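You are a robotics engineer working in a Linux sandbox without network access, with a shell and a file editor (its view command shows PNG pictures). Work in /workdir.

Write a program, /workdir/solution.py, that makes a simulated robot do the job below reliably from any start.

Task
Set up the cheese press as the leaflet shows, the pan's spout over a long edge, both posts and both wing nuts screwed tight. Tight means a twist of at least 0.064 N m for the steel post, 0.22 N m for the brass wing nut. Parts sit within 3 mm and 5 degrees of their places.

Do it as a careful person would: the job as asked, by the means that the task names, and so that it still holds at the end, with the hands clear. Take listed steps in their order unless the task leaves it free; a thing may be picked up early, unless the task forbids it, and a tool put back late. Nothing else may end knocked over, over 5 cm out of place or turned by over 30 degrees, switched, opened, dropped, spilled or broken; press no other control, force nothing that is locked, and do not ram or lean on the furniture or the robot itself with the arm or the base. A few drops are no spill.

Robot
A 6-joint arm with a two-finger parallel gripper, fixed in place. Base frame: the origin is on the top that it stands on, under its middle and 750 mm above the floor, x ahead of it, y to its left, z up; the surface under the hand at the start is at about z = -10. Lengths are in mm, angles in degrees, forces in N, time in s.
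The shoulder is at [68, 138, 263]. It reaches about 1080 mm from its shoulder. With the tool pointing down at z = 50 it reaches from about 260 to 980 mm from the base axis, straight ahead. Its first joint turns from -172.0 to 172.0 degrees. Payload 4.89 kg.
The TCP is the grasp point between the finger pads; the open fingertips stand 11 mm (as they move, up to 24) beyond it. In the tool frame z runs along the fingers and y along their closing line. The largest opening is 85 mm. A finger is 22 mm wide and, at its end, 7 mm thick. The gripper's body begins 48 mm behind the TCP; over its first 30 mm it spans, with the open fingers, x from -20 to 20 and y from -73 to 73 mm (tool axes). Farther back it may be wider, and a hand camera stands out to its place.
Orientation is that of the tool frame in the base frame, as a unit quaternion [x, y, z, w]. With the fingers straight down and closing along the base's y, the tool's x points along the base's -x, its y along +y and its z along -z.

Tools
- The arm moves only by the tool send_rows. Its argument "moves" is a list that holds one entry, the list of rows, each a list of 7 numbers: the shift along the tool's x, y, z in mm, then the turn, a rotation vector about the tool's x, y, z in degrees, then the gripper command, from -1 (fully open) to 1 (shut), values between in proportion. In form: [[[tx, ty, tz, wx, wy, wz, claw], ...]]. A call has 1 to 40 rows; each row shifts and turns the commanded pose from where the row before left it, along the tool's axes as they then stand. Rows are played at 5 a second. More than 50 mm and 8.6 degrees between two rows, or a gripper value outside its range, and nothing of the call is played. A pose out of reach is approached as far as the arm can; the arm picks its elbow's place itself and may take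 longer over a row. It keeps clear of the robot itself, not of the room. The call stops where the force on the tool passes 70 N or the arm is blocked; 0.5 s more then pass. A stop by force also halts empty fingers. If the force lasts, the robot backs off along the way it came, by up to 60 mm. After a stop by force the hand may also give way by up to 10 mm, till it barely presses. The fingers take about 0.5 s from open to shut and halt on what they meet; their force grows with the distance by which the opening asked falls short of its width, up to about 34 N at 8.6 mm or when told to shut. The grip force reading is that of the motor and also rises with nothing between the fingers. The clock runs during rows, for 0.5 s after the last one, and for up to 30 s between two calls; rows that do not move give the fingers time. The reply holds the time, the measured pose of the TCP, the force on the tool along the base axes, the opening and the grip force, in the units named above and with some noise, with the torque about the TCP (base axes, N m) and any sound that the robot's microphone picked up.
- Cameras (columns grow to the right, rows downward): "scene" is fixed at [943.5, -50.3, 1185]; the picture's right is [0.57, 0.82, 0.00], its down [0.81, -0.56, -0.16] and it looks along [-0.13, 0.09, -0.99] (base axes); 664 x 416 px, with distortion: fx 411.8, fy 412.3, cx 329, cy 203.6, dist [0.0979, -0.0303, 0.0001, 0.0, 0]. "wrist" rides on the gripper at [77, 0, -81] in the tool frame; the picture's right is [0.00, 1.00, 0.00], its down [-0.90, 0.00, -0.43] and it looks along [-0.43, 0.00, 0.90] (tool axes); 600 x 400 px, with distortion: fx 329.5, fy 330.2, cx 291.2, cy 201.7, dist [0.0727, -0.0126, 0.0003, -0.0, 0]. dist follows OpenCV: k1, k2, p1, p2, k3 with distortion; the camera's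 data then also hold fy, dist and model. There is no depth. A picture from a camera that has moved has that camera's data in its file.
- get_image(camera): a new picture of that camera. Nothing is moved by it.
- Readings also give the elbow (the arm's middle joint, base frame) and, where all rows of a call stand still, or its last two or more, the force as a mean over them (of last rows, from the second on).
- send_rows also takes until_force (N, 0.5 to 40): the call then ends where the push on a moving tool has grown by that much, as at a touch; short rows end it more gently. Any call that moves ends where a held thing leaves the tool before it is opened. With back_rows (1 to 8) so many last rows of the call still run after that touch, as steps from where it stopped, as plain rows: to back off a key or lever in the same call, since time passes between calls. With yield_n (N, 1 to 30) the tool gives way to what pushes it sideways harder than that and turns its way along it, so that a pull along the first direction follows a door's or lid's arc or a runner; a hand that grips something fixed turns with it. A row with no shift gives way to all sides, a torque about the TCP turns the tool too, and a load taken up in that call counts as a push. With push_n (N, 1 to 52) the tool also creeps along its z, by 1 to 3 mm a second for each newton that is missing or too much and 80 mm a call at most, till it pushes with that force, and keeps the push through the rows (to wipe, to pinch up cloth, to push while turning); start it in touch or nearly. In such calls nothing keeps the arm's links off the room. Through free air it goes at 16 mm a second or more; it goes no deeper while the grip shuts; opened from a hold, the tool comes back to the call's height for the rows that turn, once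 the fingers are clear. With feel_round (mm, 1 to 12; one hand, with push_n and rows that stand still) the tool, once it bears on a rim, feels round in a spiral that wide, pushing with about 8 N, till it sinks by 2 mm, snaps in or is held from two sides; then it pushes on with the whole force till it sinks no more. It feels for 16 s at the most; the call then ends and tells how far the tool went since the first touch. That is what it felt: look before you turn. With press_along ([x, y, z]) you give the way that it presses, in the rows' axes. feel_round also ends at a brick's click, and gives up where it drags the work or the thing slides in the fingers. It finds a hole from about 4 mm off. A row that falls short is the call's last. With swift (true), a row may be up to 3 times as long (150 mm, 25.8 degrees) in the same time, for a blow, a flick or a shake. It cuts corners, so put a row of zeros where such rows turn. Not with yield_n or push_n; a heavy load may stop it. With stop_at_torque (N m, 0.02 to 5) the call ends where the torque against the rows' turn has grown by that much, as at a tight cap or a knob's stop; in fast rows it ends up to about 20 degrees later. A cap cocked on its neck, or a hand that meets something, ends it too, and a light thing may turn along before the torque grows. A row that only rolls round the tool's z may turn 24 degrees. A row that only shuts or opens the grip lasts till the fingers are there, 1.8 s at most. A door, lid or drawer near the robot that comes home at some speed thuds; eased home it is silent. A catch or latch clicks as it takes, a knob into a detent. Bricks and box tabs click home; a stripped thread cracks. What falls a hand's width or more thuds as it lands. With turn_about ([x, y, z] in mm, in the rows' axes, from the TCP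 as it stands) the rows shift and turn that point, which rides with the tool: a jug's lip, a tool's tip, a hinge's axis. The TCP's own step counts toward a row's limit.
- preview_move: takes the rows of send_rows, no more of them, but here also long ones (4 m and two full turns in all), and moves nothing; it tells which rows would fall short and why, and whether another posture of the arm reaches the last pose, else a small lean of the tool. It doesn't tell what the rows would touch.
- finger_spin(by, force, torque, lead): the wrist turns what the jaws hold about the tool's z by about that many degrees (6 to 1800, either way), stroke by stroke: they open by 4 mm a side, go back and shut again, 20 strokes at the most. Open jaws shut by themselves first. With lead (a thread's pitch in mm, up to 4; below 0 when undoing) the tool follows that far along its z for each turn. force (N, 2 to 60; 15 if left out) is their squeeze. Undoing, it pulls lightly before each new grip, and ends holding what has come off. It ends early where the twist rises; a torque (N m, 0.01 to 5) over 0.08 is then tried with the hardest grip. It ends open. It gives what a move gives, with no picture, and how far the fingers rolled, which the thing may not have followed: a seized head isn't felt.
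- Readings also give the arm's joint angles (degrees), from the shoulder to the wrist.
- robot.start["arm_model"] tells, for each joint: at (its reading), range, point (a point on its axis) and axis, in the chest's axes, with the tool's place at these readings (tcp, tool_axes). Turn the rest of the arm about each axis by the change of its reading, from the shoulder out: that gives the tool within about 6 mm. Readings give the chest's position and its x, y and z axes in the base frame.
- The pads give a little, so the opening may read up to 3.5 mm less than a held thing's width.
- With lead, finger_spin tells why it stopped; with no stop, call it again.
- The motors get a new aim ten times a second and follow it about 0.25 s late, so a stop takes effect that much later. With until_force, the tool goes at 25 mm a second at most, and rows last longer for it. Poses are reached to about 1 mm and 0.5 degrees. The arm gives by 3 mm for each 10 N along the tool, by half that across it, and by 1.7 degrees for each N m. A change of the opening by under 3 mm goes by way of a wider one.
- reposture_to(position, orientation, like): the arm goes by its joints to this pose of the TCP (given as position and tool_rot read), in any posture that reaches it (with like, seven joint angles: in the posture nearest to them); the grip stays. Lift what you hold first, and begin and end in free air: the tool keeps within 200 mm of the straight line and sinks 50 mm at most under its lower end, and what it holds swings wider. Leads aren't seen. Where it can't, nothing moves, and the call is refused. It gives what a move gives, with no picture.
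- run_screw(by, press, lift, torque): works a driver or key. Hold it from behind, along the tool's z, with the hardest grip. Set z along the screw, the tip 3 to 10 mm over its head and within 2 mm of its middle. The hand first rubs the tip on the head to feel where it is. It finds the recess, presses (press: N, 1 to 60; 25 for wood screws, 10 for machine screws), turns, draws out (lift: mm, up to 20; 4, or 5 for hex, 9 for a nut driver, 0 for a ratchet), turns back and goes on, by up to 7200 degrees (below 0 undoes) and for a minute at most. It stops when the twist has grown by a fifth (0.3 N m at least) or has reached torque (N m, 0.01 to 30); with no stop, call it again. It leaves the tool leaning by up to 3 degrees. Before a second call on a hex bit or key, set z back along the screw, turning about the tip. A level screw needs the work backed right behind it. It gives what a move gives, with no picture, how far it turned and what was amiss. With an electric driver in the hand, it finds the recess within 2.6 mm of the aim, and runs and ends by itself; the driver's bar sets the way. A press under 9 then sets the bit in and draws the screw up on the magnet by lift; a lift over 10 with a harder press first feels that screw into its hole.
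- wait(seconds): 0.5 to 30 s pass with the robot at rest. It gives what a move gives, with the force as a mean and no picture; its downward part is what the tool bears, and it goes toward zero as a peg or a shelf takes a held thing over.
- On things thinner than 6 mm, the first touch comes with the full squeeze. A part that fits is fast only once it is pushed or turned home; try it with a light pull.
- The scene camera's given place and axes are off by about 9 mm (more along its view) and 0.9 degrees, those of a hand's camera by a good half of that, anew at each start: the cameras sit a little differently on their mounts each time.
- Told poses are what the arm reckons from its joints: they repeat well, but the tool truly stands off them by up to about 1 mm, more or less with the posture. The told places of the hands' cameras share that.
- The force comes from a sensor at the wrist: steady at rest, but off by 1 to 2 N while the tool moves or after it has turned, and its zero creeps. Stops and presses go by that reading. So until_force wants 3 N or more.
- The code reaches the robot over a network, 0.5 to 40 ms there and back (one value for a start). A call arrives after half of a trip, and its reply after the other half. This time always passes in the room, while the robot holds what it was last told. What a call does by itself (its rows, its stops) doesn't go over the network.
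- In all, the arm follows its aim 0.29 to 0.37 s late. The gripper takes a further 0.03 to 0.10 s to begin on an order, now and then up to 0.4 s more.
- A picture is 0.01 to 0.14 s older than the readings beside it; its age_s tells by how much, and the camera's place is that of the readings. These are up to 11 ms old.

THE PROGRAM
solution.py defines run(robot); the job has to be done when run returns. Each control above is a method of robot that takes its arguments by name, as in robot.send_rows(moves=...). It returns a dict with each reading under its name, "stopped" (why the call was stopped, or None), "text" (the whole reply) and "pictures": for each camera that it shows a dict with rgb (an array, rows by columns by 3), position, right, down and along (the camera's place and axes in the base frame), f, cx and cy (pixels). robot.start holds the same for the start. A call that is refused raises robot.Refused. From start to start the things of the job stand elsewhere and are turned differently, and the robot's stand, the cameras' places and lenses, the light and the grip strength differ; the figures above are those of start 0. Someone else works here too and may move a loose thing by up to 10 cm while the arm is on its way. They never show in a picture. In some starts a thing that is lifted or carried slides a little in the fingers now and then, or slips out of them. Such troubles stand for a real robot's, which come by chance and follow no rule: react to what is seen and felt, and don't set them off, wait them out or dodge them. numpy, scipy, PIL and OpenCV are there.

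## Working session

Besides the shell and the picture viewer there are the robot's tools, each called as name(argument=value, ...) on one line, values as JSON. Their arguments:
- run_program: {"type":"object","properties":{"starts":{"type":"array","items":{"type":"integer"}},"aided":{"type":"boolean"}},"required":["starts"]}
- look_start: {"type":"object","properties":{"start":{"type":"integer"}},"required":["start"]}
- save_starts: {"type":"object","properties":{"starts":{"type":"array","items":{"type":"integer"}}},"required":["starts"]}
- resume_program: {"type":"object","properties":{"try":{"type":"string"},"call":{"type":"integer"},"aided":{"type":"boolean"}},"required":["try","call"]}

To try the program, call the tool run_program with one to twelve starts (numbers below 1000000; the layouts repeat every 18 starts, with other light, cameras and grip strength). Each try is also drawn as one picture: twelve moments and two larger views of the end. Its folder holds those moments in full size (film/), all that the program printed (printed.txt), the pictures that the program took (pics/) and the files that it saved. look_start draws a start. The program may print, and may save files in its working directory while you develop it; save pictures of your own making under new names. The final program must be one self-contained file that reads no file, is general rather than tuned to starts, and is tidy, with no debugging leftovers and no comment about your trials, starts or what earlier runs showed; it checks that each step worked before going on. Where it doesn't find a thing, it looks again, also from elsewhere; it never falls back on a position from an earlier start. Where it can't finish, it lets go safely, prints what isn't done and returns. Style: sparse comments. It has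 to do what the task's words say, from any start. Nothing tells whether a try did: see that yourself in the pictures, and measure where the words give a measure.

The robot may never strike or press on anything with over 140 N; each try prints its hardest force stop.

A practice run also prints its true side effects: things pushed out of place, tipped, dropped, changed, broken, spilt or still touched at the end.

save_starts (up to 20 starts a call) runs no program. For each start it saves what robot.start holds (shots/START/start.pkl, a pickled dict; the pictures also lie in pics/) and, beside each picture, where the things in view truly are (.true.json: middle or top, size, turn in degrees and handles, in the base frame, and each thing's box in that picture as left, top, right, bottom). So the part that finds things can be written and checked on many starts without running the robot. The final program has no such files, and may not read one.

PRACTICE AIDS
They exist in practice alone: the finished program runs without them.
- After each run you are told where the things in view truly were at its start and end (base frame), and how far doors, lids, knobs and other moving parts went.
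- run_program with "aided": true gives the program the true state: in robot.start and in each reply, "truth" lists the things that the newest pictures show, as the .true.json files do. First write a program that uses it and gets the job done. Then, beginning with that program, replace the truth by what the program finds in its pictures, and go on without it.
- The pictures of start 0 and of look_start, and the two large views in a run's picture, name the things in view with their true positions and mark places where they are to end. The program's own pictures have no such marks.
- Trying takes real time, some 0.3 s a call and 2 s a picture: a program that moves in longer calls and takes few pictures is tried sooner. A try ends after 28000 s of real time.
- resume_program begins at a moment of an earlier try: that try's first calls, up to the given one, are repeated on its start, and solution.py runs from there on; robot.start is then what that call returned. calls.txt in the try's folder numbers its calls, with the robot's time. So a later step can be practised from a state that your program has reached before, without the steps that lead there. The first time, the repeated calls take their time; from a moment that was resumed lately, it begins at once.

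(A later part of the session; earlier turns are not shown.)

```bash
cd /workdir; cat src/b_vision.py src/c_arm.py
```

```text
# ---------------------------------------------------------------- vision

MOUNT = shift(77, 0, -81.5) @ turn(Y * -25.48) @ turn(Z * 90)
Sighting = namedtuple('Sighting', 'pose score seen')


def told_pose(picture):
    pose = shift(*picture['position'])
    axes = np.column_stack([picture['right'], picture['down'], picture['along']])
    pose[:3, :3] = Rotation.from_matrix(axes).as_matrix()
    return pose


def sample(image, pixels):
    grid = np.asarray(pixels, np.float32).reshape(len(pixels), -1, 2)
    values = cv2.remap(image, grid, None, cv2.INTER_LINEAR, borderMode=cv2.BORDER_REPLICATE)
    return values.reshape(*np.shape(pixels)[:-1], *image.shape[2:])


def edge_field(image, grain):
    """Per pixel, the edge normal's doubled angle as a vector whose length tends to 1 at clear edges."""
    gx, gy = (cv2.Scharr(image, cv2.CV_32F, *order) / 32 for order in ((1, 0), (0, 1)))
    xx, yy, xy = (gx * gx).mean(2), (gy * gy).mean(2), (gx * gy).mean(2)
    return np.dstack([xx - yy, 2 * xy]) / (xx + yy + np.float32(grain ** 2))[..., None]


class Camera:
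    def __init__(self, mount):
        self.mount = mount


class View:
    """A picture with the pose of what carries its camera, and the boxes there that block it."""

    def __init__(self, picture, carrier, camera, blinds=()):
        self.picture, self.carrier, self.camera, self.rgb = picture, carrier, camera, picture['rgb']
        self.focal = np.array([picture['f'], picture.get('fy', picture['f'])])
        self.centre = np.array([picture['cx'], picture['cy']])
        self.lens = picture.get('dist', np.zeros(5))
        self.image = cv2.GaussianBlur(np.sqrt(self.rgb.astype(np.float32) + 40) * 28, (0, 0), 0.6)
        self.free = np.zeros(self.rgb.shape[:2], np.float32)
        self.free[4:-3, 3:-3] = 1
        for box in blinds:
            points = apply(carrier, box.skin(8))
            pixels = self.project(points[apply(inverse(self.pose), points)[:, 2] > 20])
            if len(pixels) > 2:
                cv2.fillConvexPoly(self.free, cv2.convexHull(pixels.clip(-3000, 3000).astype(np.int32)), 0)
        self.free = cv2.erode(self.free, np.ones((5, 5)))
        slope = np.sqrt((np.diff(self.image, axis=0)[:, 1:] ** 2 + np.diff(self.image, axis=1)[1:] ** 2).mean(2))
        self.grain = 1.2 + 1.2 * np.percentile(slope, 40)
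        self.field = edge_field(self.image, self.grain)

    @property
    def pose(self):
        return self.carrier @ self.camera.mount

    @property
    def eye(self):
        return self.pose[:3, 3]

    def project(self, points, mount_change=None):
        pose = self.pose if mount_change is None else self.pose @ mount_change
        local = (points - pose[:3, 3]) @ pose[:3, :3]
        x, y = np.moveaxis(local[..., :2] / np.maximum(local[..., 2:], 1e-3), -1, 0).clip(-9, 9)
        k1, k2, p1, p2 = self.lens[:4]
        r = np.minimum(x * x + y * y, 1.6)
        gain = 1 + k1 * r + k2 * r * r + 2 * p1 * y + 2 * p2 * x
        return np.stack([x * gain + p2 * r, y * gain + p1 * r], -1) * self.focal + self.centre

    def shows(self, points):
        return sample(self.free, self.project(points)) > 0.5

    def visible(self, shape, pose, others):
        """The shape's edges that this picture can show, and their share of its outline."""
        edges = shape.outline(pose, self.eye)
        points = apply(pose, edges[:, :3])
        keep = self.shows(points)
        for other, place in others:
            keep &= ~other.hides(place, points, self.eye, 2.0)
        return edges[keep], keep.mean()

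    def trace(self, edges, pose, reach, mount_change=None):
        """For each model edge: its pixel, its normal, the way to the picture's edge and that edge's clarity."""
        points = apply(pose, edges[:, :3])
        pixels = self.project(points, mount_change)
        along = unit(self.project(points + 0.3 * edges[:, 3:] @ pose[:3, :3].T, mount_change) - pixels)
        normal = along[:, ::-1] * [1, -1]
        steps = np.arange(-reach - 1, reach + 1.1, 0.5)
        line = pixels[:, None] + steps[:, None] * normal[:, None]
        profile = sum(sample(self.image, line + k * along[:, None]) for k in (-1, 0, 1)) / 3
        slope = np.sqrt(((profile[:, 2:] - profile[:, :-2]) ** 2).mean(2))
        left, mid, right = slope[:, :-2], slope[:, 1:-1], slope[:, 2:]
        doubled = np.column_stack([normal[:, 0] ** 2 - normal[:, 1] ** 2, 2 * normal[:, 0] * normal[:, 1]])
        clarity = (sample(self.field, line[:, 2:-2]) * doubled[:, None]).sum(2).clip(0) * (mid >= left) * (mid > right)
        ways = steps[2:-2] + (0.25 * (right - left) / np.maximum(2 * mid - left - right, 1e-6)).clip(-0.3, 0.3)
        best = np.arange(len(edges)), (clarity * mid ** 0.25 * np.exp(-(ways / reach) ** 2)).argmax(1)
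        return pixels, normal, ways[best], clarity[best]


def adjust(tracks, spread, reaches):
    """Robust least squares on the distances between model edges and picture edges.

    A track is (view, shape, place, others), where place maps the parameters to the shape's pose
    and to a change of the camera's mount. spread is how far each parameter is expected to move.
    """
    spread = np.array(spread, float)
    values = np.zeros(len(spread))
    for reach in reaches:
        normal_matrix, pull = np.diag(spread ** -2.0), -values / spread ** 2
        for view, shape, place, others in tracks:
            pose, change = place(values)
            edges, _ = view.visible(shape, pose, others)
            if len(edges) < 6:
                continue
            pixels, normal, way, clarity = view.trace(edges, pose, reach, change)
            moved = [place(values + d) for d in np.eye(len(values)) * 0.02]
            slopes = np.column_stack([((view.project(apply(p, edges[:, :3]), c) - pixels) * normal).sum(1) / 0.02
                                      for p, c in moved])
            weight = clarity ** 2 / (1 + (way / (0.4 * reach)) ** 2) ** 2
            normal_matrix += slopes.T * weight @ slopes
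            pull += slopes.T @ (weight * way)
        values += np.linalg.solve(normal_matrix, pull)
    return values


def judge(views, shape, pose, others=()):
    """How well the picture that agrees least bears the pose out."""
    scores, shares = [], []
    for view in views:
        edges, share = view.visible(shape, pose, others)
        shares.append(share)
        if len(edges) >= 10:
            _, _, way, clarity = view.trace(edges, pose, 2)
            scores.append(np.mean(clarity * np.exp(-(way / 1.3) ** 2)))
    return Sighting(pose, min(scores, default=0.0), max(shares))


def best_of(sightings):
    return max(sightings, key=lambda sighting: sighting.score)


def paleness(view, shape, pose):
    """The share of a slab's upper outline along which it is paler than its surroundings."""
    face = shape.solids[0]
    ring = apply(pose, face.corners[[1, 3, 7, 5]])
    points = np.vstack([segment(a, b, 10)[:, :3] for a, b in zip(ring, np.roll(ring, 1, 0))])
    points = points[view.shows(points)]
    if len(points) < 10:
        return 0.0
    outward = unit(points - ring.mean(0))
    inside, outside = (sample(view.image[..., 2], view.project(points + way * outward)) for way in (-8, 12))
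    return np.mean(inside > 1.07 * outside)


def fit(views, shape, pose, others=(), spread=(5, 5, 1, 0, 0, 5), reaches=(4, 3, 3, 2, 2, 2), frame=None):
    """Refines a pose by shifts along and turns about the frame's axes (by default the base's, at the shape)."""
    frame = shift(*apply(pose, shape.middle)) if frame is None else frame
    free, local = np.flatnonzero(spread), inverse(frame) @ pose

    def place(values):
        full = np.zeros(6)
        full[free] = values
        return frame @ shift(*full[:3]) @ turn(full[3:]) @ local, None
    values = adjust([(view, shape, place, others) for view in views], np.array(spread)[free], reaches)
    return judge(views, shape, place(values)[0], others)


def search(view, shape, stances, centre, span, count=6):
    """The likeliest poses for a shape that stands in one of the stances within span of the centre."""
    eye = view.eye
    level = np.mean([apply(stance, shape.middle)[2] for stance in stances])
    depth = eye[2] - level
    pitch = max(norm(eye - [*centre[:2], level]) / view.focal[0], 0.5, shape.radius / 80)
    top = max(apply(stance, shape.bounds.corners)[:, 2].max() for stance in stances)
    if eye[2] - top < 40:
        return []
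    margin = span + max(abs(apply(stance, shape.bounds.corners)[:, :2]).max() for stance in stances)
    limits = np.array([(centre[:2] + s * margin - eye[:2]) * depth / (eye[2] - z)
                       for s in (-1, 1) for z in (top, 2 * level - top)]).clip(-2.5 * depth, 2.5 * depth)
    corner = limits.min(0)
    xs, ys = (np.arange(a, b + 4 * pitch, pitch) for a, b in zip(corner, limits.max(0)))
    pixels = view.project(eye + np.dstack([*np.meshgrid(xs, ys), np.full((len(ys), len(xs)), -depth)]))
    blur = 0.4 * norm(pixels[len(ys) // 2, len(xs) // 2] - pixels[len(ys) // 2, len(xs) // 2 + 1])
    field = edge_field(sample(cv2.GaussianBlur(view.image, (0, 0), np.clip(blur, 0.2, 3)), pixels), 1.3 * view.grain)
    bins = np.array([cv2.dilate((field @ np.float32([cos(45 * k), sin(45 * k)])).clip(0) ** 2, np.ones((2, 2)))
                     for k in range(8)])
    bins = np.where(sample(view.free, pixels) > 0.5, bins - 0.4 * np.roll(bins, 4, 0), np.float32(0.15))

    stride = 1.5 * pitch
    ticks = np.arange(-span, span + stride, stride)
    tile = max(8, int(depth * (0.12 if top - level > 50 else 0.35) / stride))
    tiles = np.array_split(np.arange(len(ticks)), -(-len(ticks) // tile))
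    scores = np.zeros((len(ticks), len(ticks)), np.float32)
    chosen = np.zeros(scores.shape, int)
    for rows, columns in product(tiles, tiles):
        gx, gy = centre[0] + ticks[columns], centre[1] + ticks[rows]
        if not view.shows(np.array(list(product(gx[::max(1, len(gx) // 3)], gy[::max(1, len(gy) // 3)], [level])))).any():
            continue
        window = np.s_[rows[0]:rows[-1] + 1, columns[0]:columns[-1] + 1]
        for index, stance in enumerate(stances):
            edges = shape.outline(shift(gx.mean(), gy.mean()) @ stance, eye)
            edges = edges[np.linspace(0, len(edges) - 1, min(len(edges), 80)).astype(int)]
            points, tangents = apply(stance, edges[:, :3]) - eye, edges[:, 3:] @ stance[:3, :3].T
            flat = tangents[:, :2] - (points[:, :2] + [gx.mean(), gy.mean()]) * tangents[:, 2:] / points[:, 2:]
            which = np.round(atan(flat[:, 0], -flat[:, 1]) / 22.5).astype(int) % 8
            gain = -depth / points[:, 2:]
            ix = (((points[:, :1] + gx) * gain - corner[0]) / pitch + 1).astype(np.int32).clip(0, len(xs) - 1)
            iy = (((points[:, 1:2] + gy) * gain - corner[1]) / pitch + 1).astype(np.int32).clip(0, len(ys) - 1)
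            found = bins.take(((which[:, None] * len(ys) + iy) * len(xs))[:, :, None] + ix[:, None, :]).mean(0)
            chosen[window][found > scores[window]] = index
            scores[window] = np.maximum(scores[window], found)
    poses, gap = [], max(2, int(0.2 * min(shape.radius, 60) / stride))
    while len(poses) < count and scores.max() > 0.17:
        row, column = np.unravel_index(scores.argmax(), scores.shape)
        poses.append(shift(centre[0] + ticks[column], centre[1] + ticks[row]) @ stances[chosen[row, column]])
        scores[max(0, row - gap):row + gap + 1, max(0, column - gap):column + gap + 1] = 0
    return poses


def finger_view(views):
    """The mean of pictures taken with the hand wide open, in which little but the fingers stays sharp."""
    return View({**views[0].picture, 'rgb': np.mean([view.rgb for view in views], 0)}, np.eye(4), views[0].camera)


def calibrate_roughly(views):
    """Shifts the hand camera's mount to where the fingers look as they do."""
    view = finger_view(views)
    view.camera.mount = MOUNT
    ticks = np.linspace(-12, 12, 31)
    offsets = np.array(list(product(ticks, ticks, 2 * ticks))) @ MOUNT[:3, :3].T
    edges = FINGERS.edges[::2]
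    pixels = view.project(edges[:, :3] + offsets[:, None])
    ax, ay = np.moveaxis(unit(view.project(edges[:, :3] + edges[:, 3:] + offsets[:, None]) - pixels), -1, 0)
    field = sample(cv2.GaussianBlur(edge_field(view.image, 8), (0, 0), 1.5) * view.free[..., None], pixels)
    agreement = (field[..., 0] * (ay * ay - ax * ax) - field[..., 1] * 2 * ax * ay).mean(1)
    view.camera.mount = shift(*-offsets[agreement.argmax()]) @ MOUNT
    calibrate(views)


def calibrate(views, bed=None):
    """Refines the mount on the fingers, and on the bed if its pose is roughly known; gives the bed's pose."""
    def change(values):
        return shift(*values[:3]) @ turn(values[3:6])

    def place(values):
        return nudged(bed, values[6:9], Z * values[9]), change(values)
    tracks = [(finger_view(views), FINGERS, lambda values: (np.eye(4), change(values)), ())]
    tracks += [(view, SHAPES['bed'], place, ()) for view in views if bed is not None]
    best = adjust(tracks, [3] * 3 + [0.5] * 3 + [9] * 3 + [3], (5, 4, 4, 3, 3, 2, 2, 2))
    views[0].camera.mount = views[0].camera.mount @ change(best)
    return None if bed is None else place(best)[0]


# ---------------------------------------------------------------- reach and clearance

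Posture = namedtuple('Posture', 'azimuth bend roll links')
ROLL_RANGE = 170.0


class Kinematics:
    """The arm in its elbow-up posture, with its links as capsules."""

    def __init__(self, start):
        model = start['arm_model']
        points = np.array(model['point']) + start['chest position']
        side = np.array(model['axis'][1])
        flat = points - np.outer(points @ side, side)
        self.origin = points[0]
        self.offsets = (points[[1, 4, 5]] - points[0]) @ side
        self.upper, self.fore = norm(flat[3] - flat[1]), norm(flat[4] - flat[3])
        self.wrist = abs((points[6] - points[5]) @ model['axis'][5])
        self.hand = (np.add(model['tcp'], start['chest position']) - points[5]) @ model['axis'][6]

    def shoulder(self, azimuth):
        return self.origin, self.origin + (self.offsets[0] + 20) * np.array([-sin(azimuth), cos(azimuth), 0]), 60

    def posture(self, tool):
        knuckle = tool[:3, 3] - self.hand * tool[:3, 2] - self.origin
        radial = knuckle[:2] @ knuckle[:2] - self.offsets[2] ** 2
        if radial < 200 ** 2:
            return None
        azimuth = atan(knuckle[1], knuckle[0]) - atan(self.offsets[2], np.sqrt(radial))
        out, side = np.array([[cos(azimuth), sin(azimuth), 0], [-sin(azimuth), cos(azimuth), 0]])
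        if abs(side @ tool[:3, 2]) > sin(65):
            return None
        wrist = knuckle - self.offsets[2] * side - self.wrist * unit(Z * (out @ tool[:3, 2]) - out * tool[2, 2])
        fold = (wrist @ wrist - self.upper ** 2 - self.fore ** 2) / (2 * self.upper * self.fore)
        if not cos(155) < fold < cos(12):
            return None
        bend = np.degrees(np.arccos(fold))
        rise = atan(wrist[2], wrist @ out) + atan(self.fore * sin(bend), self.upper + self.fore * cos(bend))
        elbow = self.upper * (out * cos(rise) + Z * sin(rise))
        a, b, c = np.outer(self.offsets, side)
        links = [(a, elbow + a, 50), (elbow + 25 * side, elbow + a + 10 * side, 55),
                 (elbow + b, wrist + b, 38), (wrist - 15 * side, wrist + c, 40), (wrist + c, knuckle, 42),
                 (knuckle - 20 * tool[:3, 2], knuckle + 90 * tool[:3, 2], 40)]
        roll = atan(side @ tool[:3, 0], side @ tool[:3, 1])
        links = [(p + self.origin, q + self.origin, r) for p, q, r in links]
        return Posture(azimuth, bend, roll, [self.shoulder(azimuth)] + links)

    def clearance(self, tool, boxes, cloud, floor):
        """The least gap that arm and hand leave to the cloud; far below zero if out of reach."""
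        posture = self.posture(tool)
        if posture is None or abs(posture.roll) > ROLL_RANGE:
            return -999.0
        gap = min(apply(tool, box.corners)[:, 2].min() for box in PALM) - floor
        if not len(cloud):
            return gap
        top = cloud[:, 2].max()
        for p, q, radius in posture.links:
            low = min(p[2], q[2]) - radius
            gap = min(gap, low - floor)
            if low - 40 < top:
                near = cloud[cloud[:, 2] > low - 40] - p
                along = (near @ (q - p) / ((q - p) @ (q - p))).clip(0, 1)
                gap = min(gap, norm(near - along[:, None] * (q - p)).min() - radius)
        local = (cloud - tool[:3, 3]) @ tool[:3, :3]
        corners = np.vstack([box.corners for box in boxes])
        local = local[((local > corners.min(0) - 30) & (local < corners.max(0) + 30)).all(1)]
        return min([gap, 30.0] + [box.distance(local).min() for box in boxes if len(local)])

    def unwound(self, tool):
        """The tool's lean as a rotation vector, and its yaw as the last joint has to wind it."""
        bow = swing(-Z, tool[:3, 2])
        yaw = heading(turn(-bow) @ tool) + 180
        posture = self.posture(tool)
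        about = posture.azimuth - posture.roll if posture else 0.0
        return np.array([*tool[:3, 3], *bow[:2], about + wrap(yaw - about)])

    def between(self, start, end, step, angle, ease=False):
        a, b = self.unwound(start), self.unwound(end)
        count = int(np.ceil(max(norm(b[:3] - a[:3]) / step, (norm(b[3:5] - a[3:5]) + abs(b[5] - a[5])) / angle, 0.1)))
        pace = np.ones(count)
        if ease and count > 1:
            pace = np.array([0.3, 0.7, *pace[2:], 0.7, 0.3])
        states = a + np.cumsum(pace)[:, None] / pace.sum() * (b - a)
        return [shift(*s[:3]) @ turn([s[3], s[4], 0]) @ downward(s[5]) for s in states]
```

```bash
cd /workdir; cat src/d_hand.py src/e_bench.py
```

```text
# ---------------------------------------------------------------- motion

class Dropped(Trouble):
    """The fingers have lost what they held."""


class Arm:
    def __init__(self, robot):
        self.robot, self.reply = robot, robot.start
        self.kinematics = Kinematics(robot.start)
        self.camera = Camera(MOUNT)
        self.width = 85.0
        self.held_width = None

    @property
    def tool(self):
        pose = shift(*self.reply['position'])
        pose[:3, :3] = Rotation.from_quat(self.reply['tool_rot']).as_matrix()
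        return pose

    @property
    def opening(self):
        return self.reply['opening']

    def call(self, control, **arguments):
        self.reply = getattr(self.robot, control)(**arguments)
        return self.reply

    def play(self, poses, hold=0, **options):
        """Runs through the poses; tells whether the run was cut short."""
        claw = float(np.clip(1 - 2 * self.width / 85, -1, 1))
        rows = [[*map(float, (inverse(a) @ b)[:3, 3]), *map(float, rotation_between(a, b)), claw]
                for a, b in zip([self.tool, *poses], poses)] + [[0.0] * 6 + [claw]] * hold
        for first in range(0, len(rows), 40):
            self.call('send_rows', moves=[rows[first:first + 40]], **options)
            cut = bool(self.reply['stopped']) or 'out of reach' in self.reply['text']
            if self.held_width and self.opening < 0.4 * self.held_width:
                self.held_width = None
                raise Dropped('it left the fingers')
            if cut:
                return True
        return False

    def follow(self, waypoints, step=40.0, angle=8.0, hold=0):
        poses = []
        for a, b in zip([self.tool, *waypoints], waypoints):
            poses += self.kinematics.between(a, b, step, angle, ease=True)
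        if self.play(poses, hold):
            raise Trouble(f"the arm was held up: {self.reply['stopped'] or 'out of reach'}")

    def settle(self, goal):
        winding = self.kinematics.unwound(self.tool)[5] - self.kinematics.unwound(goal)[5]
        if abs(winding) > 30 and lean(self.tool) < 1:
            self.roll(winding, 23)
        for _ in range(3):
            if apart(self.tool, goal, 2) < 0.25 and apart(self.tool, goal) < 0.8 and norm(rotation_between(self.tool, goal)) < 0.3:
                return
            self.play(self.kinematics.between(self.tool, goal, 10, 6), hold=1)

    def probe(self, goal, force, step=1.0):
        """Moves toward the goal until the tool meets something; tells whether it did."""
        return self.play(self.kinematics.between(self.tool, goal, step, 3), until_force=force)

    def feel_round(self, radius):
        self.play([], 2, push_n=8, feel_round=radius, press_along=[*map(float, -self.tool[2, :3])])

    def grip(self, width):
        self.held_width = None
        if width != self.width or abs(self.opening - width) > 3:
            self.width = width
            self.play([], 1)

    def take(self, width):
        """Shuts the fingers; tells whether they hold something of about that width."""
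        self.grip(0)
        if abs(self.opening - width) < min(3, 0.6 * width):
            self.held_width = width
        return bool(self.held_width)

    def twist(self):
        """The torque that resists a clockwise turn."""
        return np.mean([self.call('wait', seconds=0.5)['torque'][2] for _ in range(2)])

    def roll(self, angle, step, lead=0.0, **options):
        """Turns about the tool's axis, within the last joint's range; tells how far."""
        before = self.reply['joint angles'][-1]
        angle = np.clip(before + angle, -ROLL_RANGE, ROLL_RANGE) - before
        parts = np.linspace(0, angle, int(abs(angle) / step) + 2)[1:]
        self.play([self.tool @ shift(z=lead * part / 360) @ turn(Z * part) for part in parts], **options)
        return self.reply['joint angles'][-1] - before

    def turn_until(self, torque, rest, limit, lead=0.0):
        """Screws what is held until it resists with the torque; tells how far it turned and whether it does."""
        turned = self.roll(limit, 3, lead, stop_at_torque=0.6 * torque)
        for _ in range(40):
            short = torque - (self.twist() - rest)
            if short <= 0 or turned > limit - 2 or self.reply['joint angles'][-1] > ROLL_RANGE - 2:
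                return turned, short <= 0
            turned += self.roll(0.4 + 4 * short, 1, lead)
        return turned, False

    def holds_twist(self, torque, gape, room):
        """Tells whether the round thing between the fingers withstands the torque."""
        self.grip(gape)
        if self.reply['joint angles'][-1] > ROLL_RANGE - room:
            self.roll(-room, 23)
        rest = self.twist()
        self.grip(0)
        return self.turn_until(torque, rest, room)[1]

    def wrist_view(self):
        picture = self.robot.get_image(camera='wrist')['pictures']['wrist']
        tool = told_pose(picture) @ inverse(MOUNT)
        tool[:3, 3] = self.reply['position']
        return View(picture, tool, self.camera, finger_boxes(self.opening))

    def scene_view(self):
        picture = self.robot.get_image(camera='scene')['pictures']['scene']
        return View(picture, told_pose(picture), Camera(np.eye(4)))

    def raised(self, pose, z, pull):
        """The pose at another height, drawn in toward the base by pull or as far as reach needs."""
        inward = unit((self.kinematics.origin - pose[:3, 3]) * [1, 1, 0])
        for extra in range(0, 300, 10):
            out = nudged(pose, inward * (pull + extra) + Z * (z - pose[2, 3]))
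            posture = self.kinematics.posture(out)
            if posture and posture.bend > 18:
                return out
        return nudged(pose, Z * (z - pose[2, 3]))

    def route(self, goal, boxes, cloud, floor, margin=14.0):
        """Waypoints up, across and down to the goal, as low as leaves the margin; None if there are none."""
        start = self.tool

        def gap(pose):
            return self.kinematics.clearance(pose, boxes, cloud, floor)

        def hang(pose):
            return pose[2, 3] - min(apply(pose, box.corners)[:, 2].min() for box in boxes)

        ends = [(end, min(gap(end), margin) - 1) for end in (start, goal)]

        def clear(a, b):
            poses = self.kinematics.between(a, b, 14, 7)
            return all(gap(pose) >= min(margin, *(max(least, -8) + 0.05 * apart(pose, end, 2) for end, least in ends))
                       for pose in poses[::4] + poses[2::4] + poses[1::2])

        lowest = max(start[2, 3], goal[2, 3])
        if apart(start, goal, 2) > 90:
            lowest = max(lowest, floor + 85 + max(hang(start), hang(goal)))
        elif clear(start, goal):
            return [goal]
        for rise, pull in sorted(product((0, 25, 50, 80, 120, 170, 230), (0, 70, 150)), key=sum):
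            a, b = (self.raised(end, lowest + rise, pull * (norm(end[:2, 3]) > 600)) for end in (start, goal))
            if clear(a, b) and clear(start, a) and clear(b, goal):
                return [p for p, end in ((a, start), (b, goal)) if apart(p, end) > 2] + [goal]
        return None


# ---------------------------------------------------------------- where things are

# In the leaflet's order. period: of its looks about z; rests: heights over the table at which it may
# stand; clear: the least score of a sighting; seat, mouth: its underside over the bed when in place
# and where it can first catch; grip: the spot between the pads; low: the fingers' lowest point.
Part = namedtuple('Part', 'sides period rests clear seat mouth grip low width gape')
PARTS = {
    'post': Part((-1, 1), 0, (8, 0), 0.42, 5, 13, (0, 0, 168), 151, 9.5, 30),
    'pan': Part((0,), 360, (8, 0), 0.40, 0, 8, (0, 63.2, 14), 6.5, 4.5, 20),
    'mold': Part((0,), 0, (8, 0), 0.48, 4, 10, (0, 48.5, 63), 52, 4.2, 20),
    'follower': Part((0,), 0, (8, 0), 0.48, 46, 74, (0, 0, 25), 13, 25.8, 44),
    'pusher': Part((0,), 0, (8, 0), 0.50, 56, 80, (0, 0, 35), 22, 47.6, 66),
    'bar': Part((0,), 180, (16, 8, 0), 0.62, 101, 185, (-18, 0, 9), 1.5, 36, 50),
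    'spring': Part((-1, 1), 0, (8, 0), 0.44, 117, 185, (0, 0, 19), 7, 20.2, 36),
    'yoke': Part((0,), 180, (16, 8, 0), 0.52, 149, 185, (-18, 0, 6), -4, 30, 46),
    'washer': Part((-1, 1), 0, (15, 8, 0), 0.56, 161, 185, (0, 0, 2.5), -4.5, 25.8, 42),
    'nut': Part((-1, 1), 180, (8, 0), 0.48, 175.3, 185, (0, 0, 7), 1.5, 18.7, 36),
}
SEARCH_ORDER = 'pan', 'mold', 'follower', 'pusher', 'bar', 'yoke', 'washer', 'nut', 'post', 'spring'
GAZE = unit(np.array([0, -0.1, 1]))


class Thing:
    def __init__(self, kind, pose):
        self.kind, self.pose, self.shape, self.part = kind, pose, SHAPES[kind], PARTS.get(kind)
        self.fitted = False

    @property
    def middle(self):
        return apply(self.pose, self.shape.middle)

    def overlaps(self, other):
        def inside(a, b):
            local = apply(inverse(b.pose), a.middle)
            if b.part and not b.part.period:
                return norm(local[:2]) < b.shape.bounds.high[0] + 6 and -6 < local[2] < b.shape.height + 6
            return b.shape.bounds.distance(local) < 7
        return inside(self, other) or inside(other, self)


class Bench:
    """Keeps track of the things on the table and moves the hand among them."""

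    def __init__(self, robot):
        self.arm = Arm(robot)
        self.kinematics = self.arm.kinematics
        self.things, self.bed, self.leaflet = [], None, None
        self.table, self.unexplored = 0.0, 270.0
        self.load, self.held = None, None

    def loose(self, kind):
        return [thing for thing in self.things if thing.kind == kind and not thing.fitted]

    def missing(self):
        return [kind for kind in SEARCH_ORDER if sum(t.kind == kind for t in self.things) < len(PARTS[kind].sides)]

    def cloud(self, *left_out):
        skins = [apply(t.pose, t.shape.skin) for t in self.things if t is not self.load and t not in left_out]
        return np.vstack([np.zeros((0, 3))] + skins)

    def neighbours(self, thing):
        return [(t.shape, t.pose) for t in self.things
                if t is not thing and t.part and norm(t.middle - thing.middle) < t.shape.radius + thing.shape.radius + 40]

    def go(self, goal, needed=True):
        boxes = PALM + finger_boxes(self.arm.opening)
        if self.load:
            boxes = boxes + [Box(*zip(self.load.shape.bounds.low, self.load.shape.bounds.high), self.held)]
        way = self.arm.route(goal, boxes, self.cloud(), self.table + BOARD, 22 if self.load else 14)
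        if way:
            self.arm.follow(way, 26 if self.load else 42, hold=1)
        elif needed:
            raise Trouble('there is no free way for the arm')
        return bool(way)

    def look(self, target, distance, yaws=None, pitch=15):
        """A picture of the target from the free pose that comes nearest to what is asked."""
        now, options = self.kinematics.unwound(self.arm.tool)[5], []
        for yaw, tip, scale in product(range(0, 360, 15), range(-35, 46, 10), (1, 1.2, 1.5, 0.85)):
            tool = downward(yaw, tip)
            tool = nudged(tool, target - apply(tool @ MOUNT, GAZE * distance * scale))
            posture = self.kinematics.posture(tool)
            if posture and posture.bend > 22 and tool[2, 3] > self.table + self.unexplored + 30:
                askew = min(abs(wrap(yaw - wanted)) for wanted in yaws) if yaws else 0
                winding = abs(posture.azimuth - posture.roll - now)
                options.append((askew / 2 + abs(tip - pitch) + winding / 15 + 70 * abs(scale - 1), tool))
        cloud, boxes = self.cloud(), PALM + finger_boxes(self.arm.opening)
        free = (tool for _, tool in sorted(options, key=lambda option: option[0])
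                if self.kinematics.clearance(tool, boxes, cloud, self.table) > 22)
        for tool in islice(free, 8):
            if self.go(tool, needed=False):
                return self.arm.wrist_view()
        raise Trouble('there is no place to look from')

    def views_of(self, targets, distance):
        for target in targets:
            with suppress(Trouble):
                yield self.look(target, distance), target

    def candidates(self, view, kind, centre, span, levels, yaws=None):
        shape, period = SHAPES[kind], PARTS[kind].period
        if yaws is None or not period:
            yaws = np.arange(0, period or 1, np.clip(400 / shape.radius, 3, 15))
        stances = [[shift(z=level) @ turn(Z * yaw) for yaw in yaws] for level in levels]
        return [pose for same in stances for pose in search(view, shape, same, centre, span, 3 if span < 50 else 16)]

    def scan(self, view, centre, span, thorough=False):
        """Adds the missing parts that the picture shows."""
        for kind in self.missing():
            part, shape = PARTS[kind], SHAPES[kind]
            levels = [self.table + rest for rest in (part.rests if thorough else part.rests[:1])]
            sightings = [fit([view], shape, pose, spread=(5, 5, 0, 0, 0, 5 * bool(part.period)))
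                         for pose in self.candidates(view, kind, centre, span, levels)]
            for sighting in sorted(sightings, key=lambda s: -s.score):
                thing = Thing(kind, sighting.pose)
                if (sighting.score > part.clear + 0.04 and sighting.seen > 0.75 and kind in self.missing()
                        and not any(thing.overlaps(other) for other in self.things)):
                    self.things.append(thing)

    def hunt(self, targets, distance, thorough=False):
        for view, target in self.views_of(targets, distance):
            self.scan(view, target, 0.6 * distance, thorough)
            if not self.missing():
                return

    def pinpoint(self, thing, views):
        """Sharpens a loose part's pose from close pictures; forgets the part if they don't show it."""
        part, others = thing.part, self.neighbours(thing)
        spread = np.array([5, 5, 6, 0, 0, 5 * bool(part.period)])
        yaws = heading(thing.pose) + np.array([-1, 0, 1]) * 400 / thing.shape.radius
        starts = [thing.pose] + self.candidates(views[-1], thing.kind, thing.middle, 16, [thing.pose[2, 3]], yaws)
        best = best_of(fit(views, thing.shape, pose, others, spread, (7, 5, 4, 3, 3, 2, 2)) for pose in starts)
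        if best.score < part.clear - 0.05 or best.seen < 0.4:
            self.things.remove(thing)
            raise Trouble('it is not where it was')
        sink = min((self.table + rest - best.pose[2, 3] for rest in part.rests), key=abs)
        if abs(sink) < (3 if len(views) > 1 else 6):
            best = fit(views, thing.shape, nudged(best.pose, Z * sink), others, spread * [1, 1, 0, 1, 1, 1])
        thing.pose = best.pose if part.period else shift(*best.pose[:3, 3]) @ turn(Z * heading(thing.pose))

    def slabs(self, view, kind, yaws, centre, span):
        """Sightings of the bed or the leaflet, best first."""
        shape = SHAPES[kind]
        poses = search(view, shape, [shift(z=self.table) @ turn(Z * yaw) for yaw in yaws], centre, span, 12)
        found = [fit([view], shape, pose, (), (15, 15, 12, 0, 0, 5), (8, 6, 5, 4, 3, 2, 2)) for pose in poses]
        found = [s._replace(score=s.score * (1 + paleness(view, shape, s.pose)) / 2) for s in found if s.seen > 0.55]
        return sorted(found, key=lambda s: -s.score)

    def find_bed(self):
        def guesses():
            for _ in range(2):
                for sighting in self.slabs(self.arm.scene_view(), 'bed', range(0, 180, 3), 600 * X, 560)[:2]:
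                    yield sighting.pose[:3, 3]
            for reach, angle in product((700, 450), (0, 30, -30, 60, -60)):
                yield reach * np.array([cos(angle), sin(angle), 0])
        for view, target in self.views_of(guesses(), 450):
            for sighting in self.slabs(view, 'bed', range(0, 180, 3), target, 220)[:1]:
                if sighting.score > 0.5:
                    facing = sighting.pose[:3, 1] @ sighting.pose[:3, 3] > 0
                    return sighting.pose @ turn(Z * 180 * facing), view
        raise Trouble('the bed was not found')

    def find_leaflet(self):
        """Looks for the leaflet's stand on the robot's side of the bed, where the arm could meet it."""
        yaws = heading(self.bed.pose) + np.arange(-75, 76, 3)
        for along in (0, 220, -220):
            with suppress(Trouble):
                target = apply(self.bed.pose, [along, 320, 130])
                views = [self.look(target, 520, [heading(self.bed.pose) + 90], 10)]
                for sighting in self.slabs(views[0], 'leaflet', yaws, target, 300)[:1]:
                    if sighting.score > 0.42:
                        self.leaflet = Thing('leaflet', sighting.pose)
                        self.things.append(self.leaflet)
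                        return

    def measure_bed(self):
        """Finds the bed and, from pictures of it, the table's height and the hand camera's mount."""
        for _ in range(3):
            pose, view = self.find_bed()
            self.bed, self.table = Thing('bed', pose), pose[2, 3]
            if not self.leaflet:
                self.find_leaflet()
            across = heading(pose) - 90
            views = [view] + [self.look(self.bed.middle, 400, [across + yaw]) for yaw in (110, 0, -110)]
            calibrate_roughly(views)
            pose = calibrate(views, fit(views, self.bed.shape, pose, spread=(9, 9, 9, 0, 0, 3)).pose)
            if judge(views, self.bed.shape, pose).score > 0.45:
                self.bed.pose, self.table = pose, pose[2, 3]
                self.things.append(self.bed)
                return
        raise Trouble('the bed could not be measured')

    def survey(self, thorough=False):
        spots = [(320, -30), (-330, -30), (400, 40), (-430, -30), (250, 80), (-250, 80), (0, 130), (0, -150),
                 (600, 0), (-650, 0), (400, 280), (-400, 280)]
        self.hunt([apply(self.bed.pose, [x, y, 30]) for x, y in spots], 420, thorough)

    def track_bed(self, views):
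        """Follows the bed, and all that is on it, if it has been moved; tells whether it has."""
        bed, others = self.bed, self.neighbours(self.bed)
        best = fit(views, bed.shape, bed.pose, others, (1, 1, 0, 0, 0, 0.5))
        if best.score < 0.45:
            stances = [shift(z=self.table) @ turn(Z * (heading(bed.pose) + yaw)) for yaw in range(-45, 46, 3)]
            found = [fit(views, bed.shape, pose, others, (5, 5, 0, 0, 0, 3))
                     for pose in search(views[-1], bed.shape, stances, bed.middle, 130, 8)]
            best = best_of([best] + [s for s in found if s.score > best.score + 0.15 and s.seen > 0.2])
        if best.score < 0.25:
            raise Trouble('the bed is not where it was')
        corners = bed.shape.bounds.corners
        if norm(apply(best.pose, corners) - apply(bed.pose, corners)).max() < 1.3:
            return False
        self.move_press(best.pose)
        return True

    def move_press(self, pose):
        change = pose @ inverse(self.bed.pose)
        for thing in self.things:
            if thing.fitted or thing is self.bed:
                thing.pose = change @ thing.pose

    def track_load(self, view):
        """Measures how the held part sits between the fingers."""
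        shape, tool = self.load.shape, view.carrier
        pivot = tool @ shift(*apply(self.held, self.load.part.grip))
        local = inverse(pivot) @ tool @ self.held
        best = fit([view], shape, tool @ self.held, (), (0.1, 0.1, 0.1, 0.2, 0.2, 0.1), frame=pivot)
        slid = best_of(fit([view], shape, pivot @ shift(x, 0, z) @ turn(Y * tip) @ local, (),
                           (3, 0.1, 3, 0.3, 2, 0.3), (10, 8, 6, 4, 3, 2, 2), pivot)
                       for x, z, tip in product((-6, 0, 6), (0, 6), (-7, 0, 7)))
        if slid.score > best.score + 0.1:
            best = slid
        self.load.pose, self.held = best.pose, inverse(tool) @ best.pose
```

```bash
cd /workdir; cat src/f_job.py
```

```text
# ---------------------------------------------------------------- the job

Grip = namedtuple('Grip', 'cost hold')
HOVER, NUT_SEAT, NUT_PITCH, POST_PITCH = 55.0, 166.0, 1.5, 1.25
POST_TWIST, NUT_TWIST = 0.12, 0.32


class Job(Bench):
    def __init__(self, robot):
        super().__init__(robot)
        self.fitted = {}
        self.studs = {side: np.array([side * POST_SPAN, 0.0]) for side in (-1, 1)}
        self.rib_heading = self.origin = self.leaflet_home = None
        self.tight = False

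    # -- planning

    def seat(self, kind, side):
        left, right = self.studs[-1], self.studs[1]
        if side:
            spot = shift(*self.studs[side])
        elif kind in ('bar', 'yoke'):
            spot = shift(*(left + right) / 2) @ turn(Z * atan(*(right - left)[::-1]))
        elif kind in ('mold', 'follower', 'pusher'):
            below = self.fitted[list(PARTS)[list(PARTS).index(kind) - 1], 0]
            spot = shift(*0.7 * apply(inverse(self.bed.pose), below.middle)[:2])
        else:
            spot = np.eye(4)
        return self.bed.pose @ spot @ shift(z=BED_TOP + PARTS[kind].seat)

    def strain(self, tools, cloud, gape=None):
        """How awkward the poses are for the arm; infinite if it cannot take them freely."""
        gap = 30.0
        for tool in tools:
            gap = min(gap, self.kinematics.clearance(tool, PALM, cloud, self.table + BOARD))
            if gape and gap > 8:
                gap = min(gap, self.kinematics.clearance(tool, finger_boxes(gape), cloud, self.table) + 6)
            if gap <= 8:
                return np.inf
        postures = [self.kinematics.posture(tool) for tool in tools]
        return max(0, 24 - gap) + max(0, 32 - min(p.bend for p in postures)) / 2 + abs(postures[0].roll) / 60

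    def best_spin(self, kind, side, held, cloud):
        """The turn about its axis in which a held part goes in most easily, and the strain of that."""
        part, options = PARTS[kind], []
        for spin in (0, 180) if kind in ('pan', 'bar', 'yoke') else range(0, 360, 30):
            tool = self.seat(kind, side) @ turn(Z * spin) @ inverse(held)
            strain = self.strain([tool, nudged(tool, Z * (part.mouth - part.seat + 25))], cloud)
            options.append((strain + 4 * abs(tool[:3, 0] @ self.bed.pose[:3, 0]), spin))
        return min(options)

    def grips(self, thing, cloud):
        """The best way to take the part for each lean of the hand, as tool poses in the part's frame."""
        part, found = thing.part, []
        raised = thing.pose[2, 3] - self.table > BOARD + 4
        low = part.low if raised else max(part.low, 1.0)
        spins = range(0, 360, part.period or 15)
        if thing.kind == 'washer' and raised:
            spins = [self.rib_heading - heading(thing.pose) + a + b for a in (0, 180) for b in (-22, -11, 0, 11, 22)]
        for pitch in range(-42, 43, 7):
            drop, slope = part.grip[2] - low, abs(sin(pitch))
            inset = min(11, 0.5 * drop / (slope + 1e-9))
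            contact = np.array([-np.sign(pitch) * (11 - inset), 0, fingertip(part.width) - (drop - inset * slope) / cos(pitch)])
            options = []
            for spin, flip in product(spins, (0, 180) if part.grip[1] else (0,)):
                hold = turn(Z * spin) @ shift(*part.grip) @ downward(flip, pitch) @ shift(*-contact)
                tool = thing.pose @ hold
                strain = self.strain([tool, tool @ shift(z=-HOVER), nudged(tool, Z * 30)], cloud, part.gape)
                options.append(Grip(strain + abs(pitch) / 3, hold))
            found.append(min(options, key=lambda grip: grip.cost))
        return [grip for grip in found if grip.cost < np.inf]

    def choose(self, kind, side):
        options = []
        for thing in self.loose(kind):
            cloud = self.cloud(thing)
            options += [(grip.cost + self.best_spin(kind, side, inverse(grip.hold), cloud)[0], thing, grip.hold)
                        for grip in self.grips(thing, cloud)]
        cost, thing, hold = min(options, key=lambda option: option[0], default=(np.inf, None, None))
        if cost == np.inf:
            raise Trouble('there is no way to grip it')
        return thing, hold

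    # -- the leaflet's stand

    def free_place_for_leaflet(self):
        """The nearest place at which the stand leaves the arm room to reach every part."""
        def beads(links):
            return np.array([[*(p + t * (q - p)), r] for p, q, r in links for t in np.linspace(0, 1, 14)])
        choices = [[self.kinematics.posture(t.pose @ grip.hold) for grip in grips if grip.cost < min(g.cost for g in grips) + 8]
                   for t in self.things if t.part for grips in [self.grips(t, self.cloud(t, self.leaflet))] if grips]
        azimuths = [postures[0].azimuth for postures in choices]
        reaches = [[beads(posture.links) for posture in postures] for postures in choices]
        reaches += [[beads([self.kinematics.shoulder(a) for a in np.arange(min(azimuths) - 15, max(azimuths) + 5, 3)])]]
        options = []
        for x, y, yaw in product(range(-40, 41, 10), range(-40, 41, 10), range(-24, 25, 4)):
            if np.hypot(x, y) < 43:
                pose = nudged(self.leaflet.pose, [x, y, 0], Z * yaw)
                card, back = self.leaflet.shape.solids[0], inverse(pose)
                gap = min(max((card.distance(apply(back, b[:, :3])) - b[:, 3]).min() for b in ways) for ways in reaches)
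                bother = np.hypot(x, y) / 10 + abs(yaw) / 5 + 9 * any((x, y, yaw))
                options.append((max(0, 30 - gap) + bother, pose))
        return min(options, key=lambda option: option[0])[1]

    def move_leaflet(self, goal):
        arm, leaflet = self.arm, self.leaflet
        arm.grip(85)
        views = [self.look(apply(leaflet.pose, [0, 0, 150]), 480, [heading(leaflet.pose) + yaw], 10) for yaw in (30, 90)]
        found = self.slabs(views[-1], 'leaflet', heading(leaflet.pose) + np.arange(-30, 31, 3), leaflet.middle, 120)
        best = best_of(fit(views, leaflet.shape, nudged(pose, Z * (self.table - pose[2, 3])), spread=(9, 9, 0, 0, 0, 3))
                       for pose in [leaflet.pose] + [s.pose for s in found[:3]])
        if best.score < 0.45:
            raise Trouble('the leaflet is not where it was')
        leaflet.pose = best.pose
        holds = [CARD @ shift(y=306 + fingertip(3) - 30) @ turn(X * 90) @ turn(Z * flip) for flip in (0, 180)]
        hold = min(holds, key=lambda h: self.strain([leaflet.pose @ h, goal @ h], self.cloud(leaflet)))
        arm.grip(50)
        self.go(leaflet.pose @ hold @ shift(z=-HOVER))
        try:
            if arm.probe(leaflet.pose @ hold, 6, 5):
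                raise Trouble('the fingers met the leaflet')
            if not arm.take(3):
                raise Trouble('the fingers missed the leaflet')
            arm.follow([nudged(arm.tool, Z * 9), nudged(goal @ hold, Z * 9)], 5, 2.5)
            leaflet.pose = goal
            arm.probe(goal @ hold, 5)
        finally:
            arm.grip(50)
            arm.follow([arm.tool @ shift(z=-HOVER)], 15)

    def make_room(self):
        goal = self.free_place_for_leaflet()
        if not np.allclose(goal, self.leaflet.pose):
            self.leaflet_home = self.leaflet.pose
            self.retry('moving the leaflet aside', lambda: self.move_leaflet(goal), 3)

    # -- taking and fitting a part

    def pick(self, kind, side):
        arm, part = self.arm, PARTS[kind]
        thing, hold = self.choose(kind, side)
        self.origin = thing.pose
        arm.grip(part.gape)
        yaw = self.kinematics.unwound(thing.pose @ hold)[5]
        views = [self.look(thing.middle, 170 + 1.3 * thing.shape.radius, [yaw - 90, yaw + 90], -5)]
        self.pinpoint(thing, views)
        self.go(thing.pose @ hold @ shift(z=-HOVER))
        self.pinpoint(thing, views + [arm.wrist_view()])
        self.origin, tool = thing.pose, thing.pose @ hold
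        if arm.probe(tool @ shift(z=-6), 7, 5) or (arm.probe(tool, 7, 3) and apart(arm.tool, tool) > 2):
            raise Trouble('the fingers met something')
        off = (inverse(arm.tool) @ tool)[:3, 3]
        if not arm.take(part.width):
            raise Trouble('the fingers did not close on it')
        self.load, self.held = thing, shift(off[0], 0, off[2]) @ inverse(hold)
        arm.follow([nudged(arm.tool, Z * 30)], 8)

    def lower(self, seat, height, force, step):
        """Lowers the load toward a height over its seat; tells how high over the seat it ends."""
        tool = seat @ inverse(self.held)
        self.arm.probe(nudged(tool, Z * height), force, step)
        return self.arm.tool[2, 3] - tool[2, 3]

    def enter(self, seat):
        """From just over its mouth, brings the load down to the seat; tells whether it got there."""
        arm, kind, part = self.arm, self.load.kind, self.load.part
        depth = part.mouth - part.seat
        # A push on one end would tip the bars, so springs and washers are let go just short of them.
        end = max(1.0, 1.5 - part.low) if kind in ('spring', 'washer') else -1.5
        left = self.lower(seat, max(end, depth - 6), 3, 1)
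        if left > depth - 3 and not any(part.grip[:2]):
            arm.feel_round(3.5)
            seat = nudged(seat, (arm.tool @ self.held - seat)[:3, 3] * [1, 1, 0])
            left = (arm.tool @ self.held - seat)[2, 3]
        for force in (4, 6, 9):
            if max(end, 0) + 1.5 < left <= depth - 3:
                left = self.lower(seat, end, force, 3 if left > 12 else 1)
        return left < min(max(end, 0) + 4, depth - 3)

    def place(self, side):
        arm, kind, part = self.arm, self.load.kind, self.load.part
        spin = turn(Z * self.best_spin(kind, side, self.held, self.cloud())[1])

        def over(seat, gap):
            return nudged(seat @ inverse(self.held), Z * (part.mouth - part.seat + gap))

        def sight():
            view = arm.wrist_view()
            self.track_load(view)
            return self.track_bed([view])
        for _ in range(3):
            self.go(over(self.seat(kind, side) @ spin, 25))
            if not sight():
                break
        for x, y in (0, 0), (0, 0), (1.2, 0), (-1.2, 0), (0, 1.2), (0, -1.2), (2.4, 0), (-2.4, 0):
            seat = self.seat(kind, side) @ shift(x, y) @ spin
            if not arm.probe(over(seat, 6), 5, 5):
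                arm.settle(over(seat, 3))
                if self.enter(seat):
                    return
            arm.follow([over(seat, 12)], 6, hold=1)
            sight()
        raise Trouble('it would not go in')

    def release(self):
        thing = self.load
        thing.pose, self.load = upright(self.arm.tool @ self.held), None
        self.arm.grip(thing.part.width + 10)
        return thing

    def withdraw(self):
        """Straight up, until the fingers are above what stands between them."""
        tool = self.arm.tool
        near = [p[2] for p in self.cloud() if abs(p[0] - tool[0, 3]) < 40 and abs(p[1] - tool[1, 3]) < 40]
        rise = max(near, default=self.table + 30) + 50 - tool[2, 3]
        if rise > 1:
            self.arm.follow([self.arm.raised(tool, tool[2, 3] + rise, 0)], 15)

    def inspect(self, thing, side):
        """Checks in pictures from two sides that the part sits in its place."""
        kind, across = thing.kind, heading(self.bed.pose) - 90
        self.arm.grip(85)
        views = [self.look(thing.middle, 190 + 1.2 * thing.shape.radius, [across + yaw], -5) for yaw in (-40, 40)]
        self.track_bed(views)
        seat = self.seat(kind, side) @ shift(z=-5 * (kind == 'post'))
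        start = shift(*seat[:3, 3]) @ turn(Z * heading(thing.pose))
        seen = fit(views, thing.shape, start, self.neighbours(thing), (2, 2, 2, 0, 0, 3 * bool(thing.part.period)))
        askew = abs(wrap(heading(seen.pose) - heading(seat), 180)) if kind in ('pan', 'bar', 'yoke') else 0
        if seen.score < 0.6 * thing.part.clear or apart(seen.pose, seat, 2) > 2.8 or askew > 4:
            thing.pose = seen.pose
            raise Trouble('it does not sit in its place')
        thing.pose = nudged(seen.pose, Z * (seat[2, 3] - seen.pose[2, 3]))
        if kind == 'post':
            self.studs[side] = apply(inverse(self.bed.pose), thing.middle)[:2]

    def install(self, kind, side):
        if not self.loose(kind):
            self.arm.grip(85)
            self.hunt([self.origin[:3, 3] + step for step in (0 * X, 60 * X, -60 * X)], 380, thorough=True)
        if not self.loose(kind):
            self.survey(thorough=True)
        if not self.loose(kind):
            raise Trouble('it was not found')
        self.pick(kind, side)
        self.place(side)
        thing = self.release()
        if kind == 'post':
            self.screw_post(thing, side)
        self.withdraw()
        self.inspect(thing, side)
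        thing.fitted, self.fitted[kind, side] = True, thing

    # -- screwing

    def screw_post(self, post, side):
        arm = self.arm
        axis = apply(self.seat('post', side), Z * (post.part.low + fingertip(post.part.width)))
        tool = shift(*axis) @ downward(self.kinematics.unwound(arm.tool)[5])
        arm.follow([tool], 5, 3)
        arm.settle(tool)
        for _ in range(5):
            stopped = arm.call('finger_spin', by=1800, force=20, torque=POST_TWIST, lead=POST_PITCH)['stopped'] or ''
            if 'nothing' in stopped or arm.tool[2, 3] < axis[2] - 9:
                break
            if stopped and arm.holds_twist(POST_TWIST, 20, 90):
                arm.grip(30)
                return
        raise Trouble('it did not screw tight')

    def screw_nut(self, side, angle=None):
        """Turns a wing nut on by the angle, or else until it is tight."""
        arm, nut = self.arm, self.fitted['nut', side]

        def on_hub(flip):
            axis = self.seat('nut', side)[:2, 3]
            return shift(*axis, nut.pose[2, 3] + 2.5 + fingertip(nut.part.width)) @ downward(heading(nut.pose) + flip)

        def wound_back():
            return min((on_hub(0), on_hub(180)), key=lambda tool: abs(self.kinematics.posture(tool).roll + 75))
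        arm.grip(58)
        self.go(nudged(wound_back(), Z * 45))
        self.track_bed([arm.wrist_view()])
        arm.settle(nudged(wound_back(), Z * 40))
        if arm.probe(wound_back(), 7, 5):
            raise Trouble('the fingers met something')
        done = False
        while not done:
            arm.settle(wound_back())
            rest = arm.twist()
            if not arm.take(nut.part.width):
                raise Trouble('the fingers did not close on the nut')
            height = nut.pose[2, 3] - self.table - BED_TOP - NUT_SEAT
            if height < -4:
                raise Trouble('the nut does not come tight')
            if angle is None:
                turned, done = arm.turn_until(NUT_TWIST, rest, 180, NUT_PITCH)
            else:
                turned = arm.roll(min(angle, 180), 22.5 if height > 2.5 else 6, NUT_PITCH, stop_at_torque=0.2)
                angle -= turned
                done = angle < 10 or bool(arm.reply['stopped'])
            nut.pose = nudged(nut.pose, -Z * NUT_PITCH * turned / 360, -Z * turned)
            arm.grip(58)
        self.withdraw()

    def tighten_nuts(self):
        """Both nuts are run down before either is tightened, so that the bars stay level."""
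        for side in (-1, 1):
            height = self.fitted['nut', side].pose[2, 3] - self.table - BED_TOP - NUT_SEAT
            if height > 0.6:
                self.screw_nut(side, (height - 0.3) / NUT_PITCH * 360)
        for side in (1, -1, 1):
            self.screw_nut(side)
        self.tight = True

    # -- the whole

    def put_back(self):
        arm = self.arm
        if norm(arm.tool[:2, 3] - self.bed.pose[:2, 3]) < 140:
            clear = self.table + BED_TOP + self.load.part.mouth + 25 - (arm.tool @ self.held)[2, 3]
            arm.follow([nudged(arm.tool, Z * max(clear, 0))], 8)
        self.go(nudged(self.origin @ inverse(self.held), Z * 30))
        self.lower(self.origin, -2, 4, 2)
        self.release()

    def let_go(self):
        """Leaves the hand empty and clear of things."""
        if self.load and self.arm.held_width:
            with suppress(Dropped):
                self.put_back()
        if self.load:
            self.things.remove(self.load)
            self.load = None
        self.arm.grip(min(85, max(self.arm.width, self.arm.opening + 10)))
        self.withdraw()

    def retry(self, name, step, tries):
        for _ in range(tries):
            try:
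                return step()
            except Trouble as trouble:
                print(f'{name}: {trouble}')
                self.let_go()
        raise Trouble(f'{name} failed')

    def assemble(self):
        self.arm.follow([self.arm.raised(self.arm.tool, max(self.arm.tool[2, 3], 340), 0)], hold=1)
        calibrate_roughly([self.arm.wrist_view()])
        self.measure_bed()
        self.survey()
        if self.missing():
            self.survey(thorough=True)
        if self.missing():
            raise Trouble('not found: ' + ', '.join(self.missing()))
        self.unexplored = 30.0
        if self.leaflet:
            self.make_room()
        for kind, part in PARTS.items():
            for side in part.sides:
                self.retry(f'fitting the {kind}', lambda: self.install(kind, side), 6)
        self.retry('tightening the nuts', self.tighten_nuts, 3)
        if self.leaflet_home is not None:
            self.retry('putting the leaflet back', lambda: self.move_leaflet(self.leaflet_home), 2)
        self.arm.grip(85)
        self.look(self.bed.middle, 480)

    def undone(self):
        parts = [kind for kind, part in PARTS.items() for side in part.sides if (kind, side) not in self.fitted]
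        return parts + ['tightening the nuts'] * (not self.tight)


def run(robot):
    job = Job(robot)
    try:
        job.assemble()
    except (Trouble, robot.Refused) as trouble:
        print(f'Stopped: {trouble}')
        with suppress(Trouble, robot.Refused):
            job.let_go()
    print('Not done: ' + ', '.join(job.undone()) if job.undone() else 'The press is set up and tight.')
```

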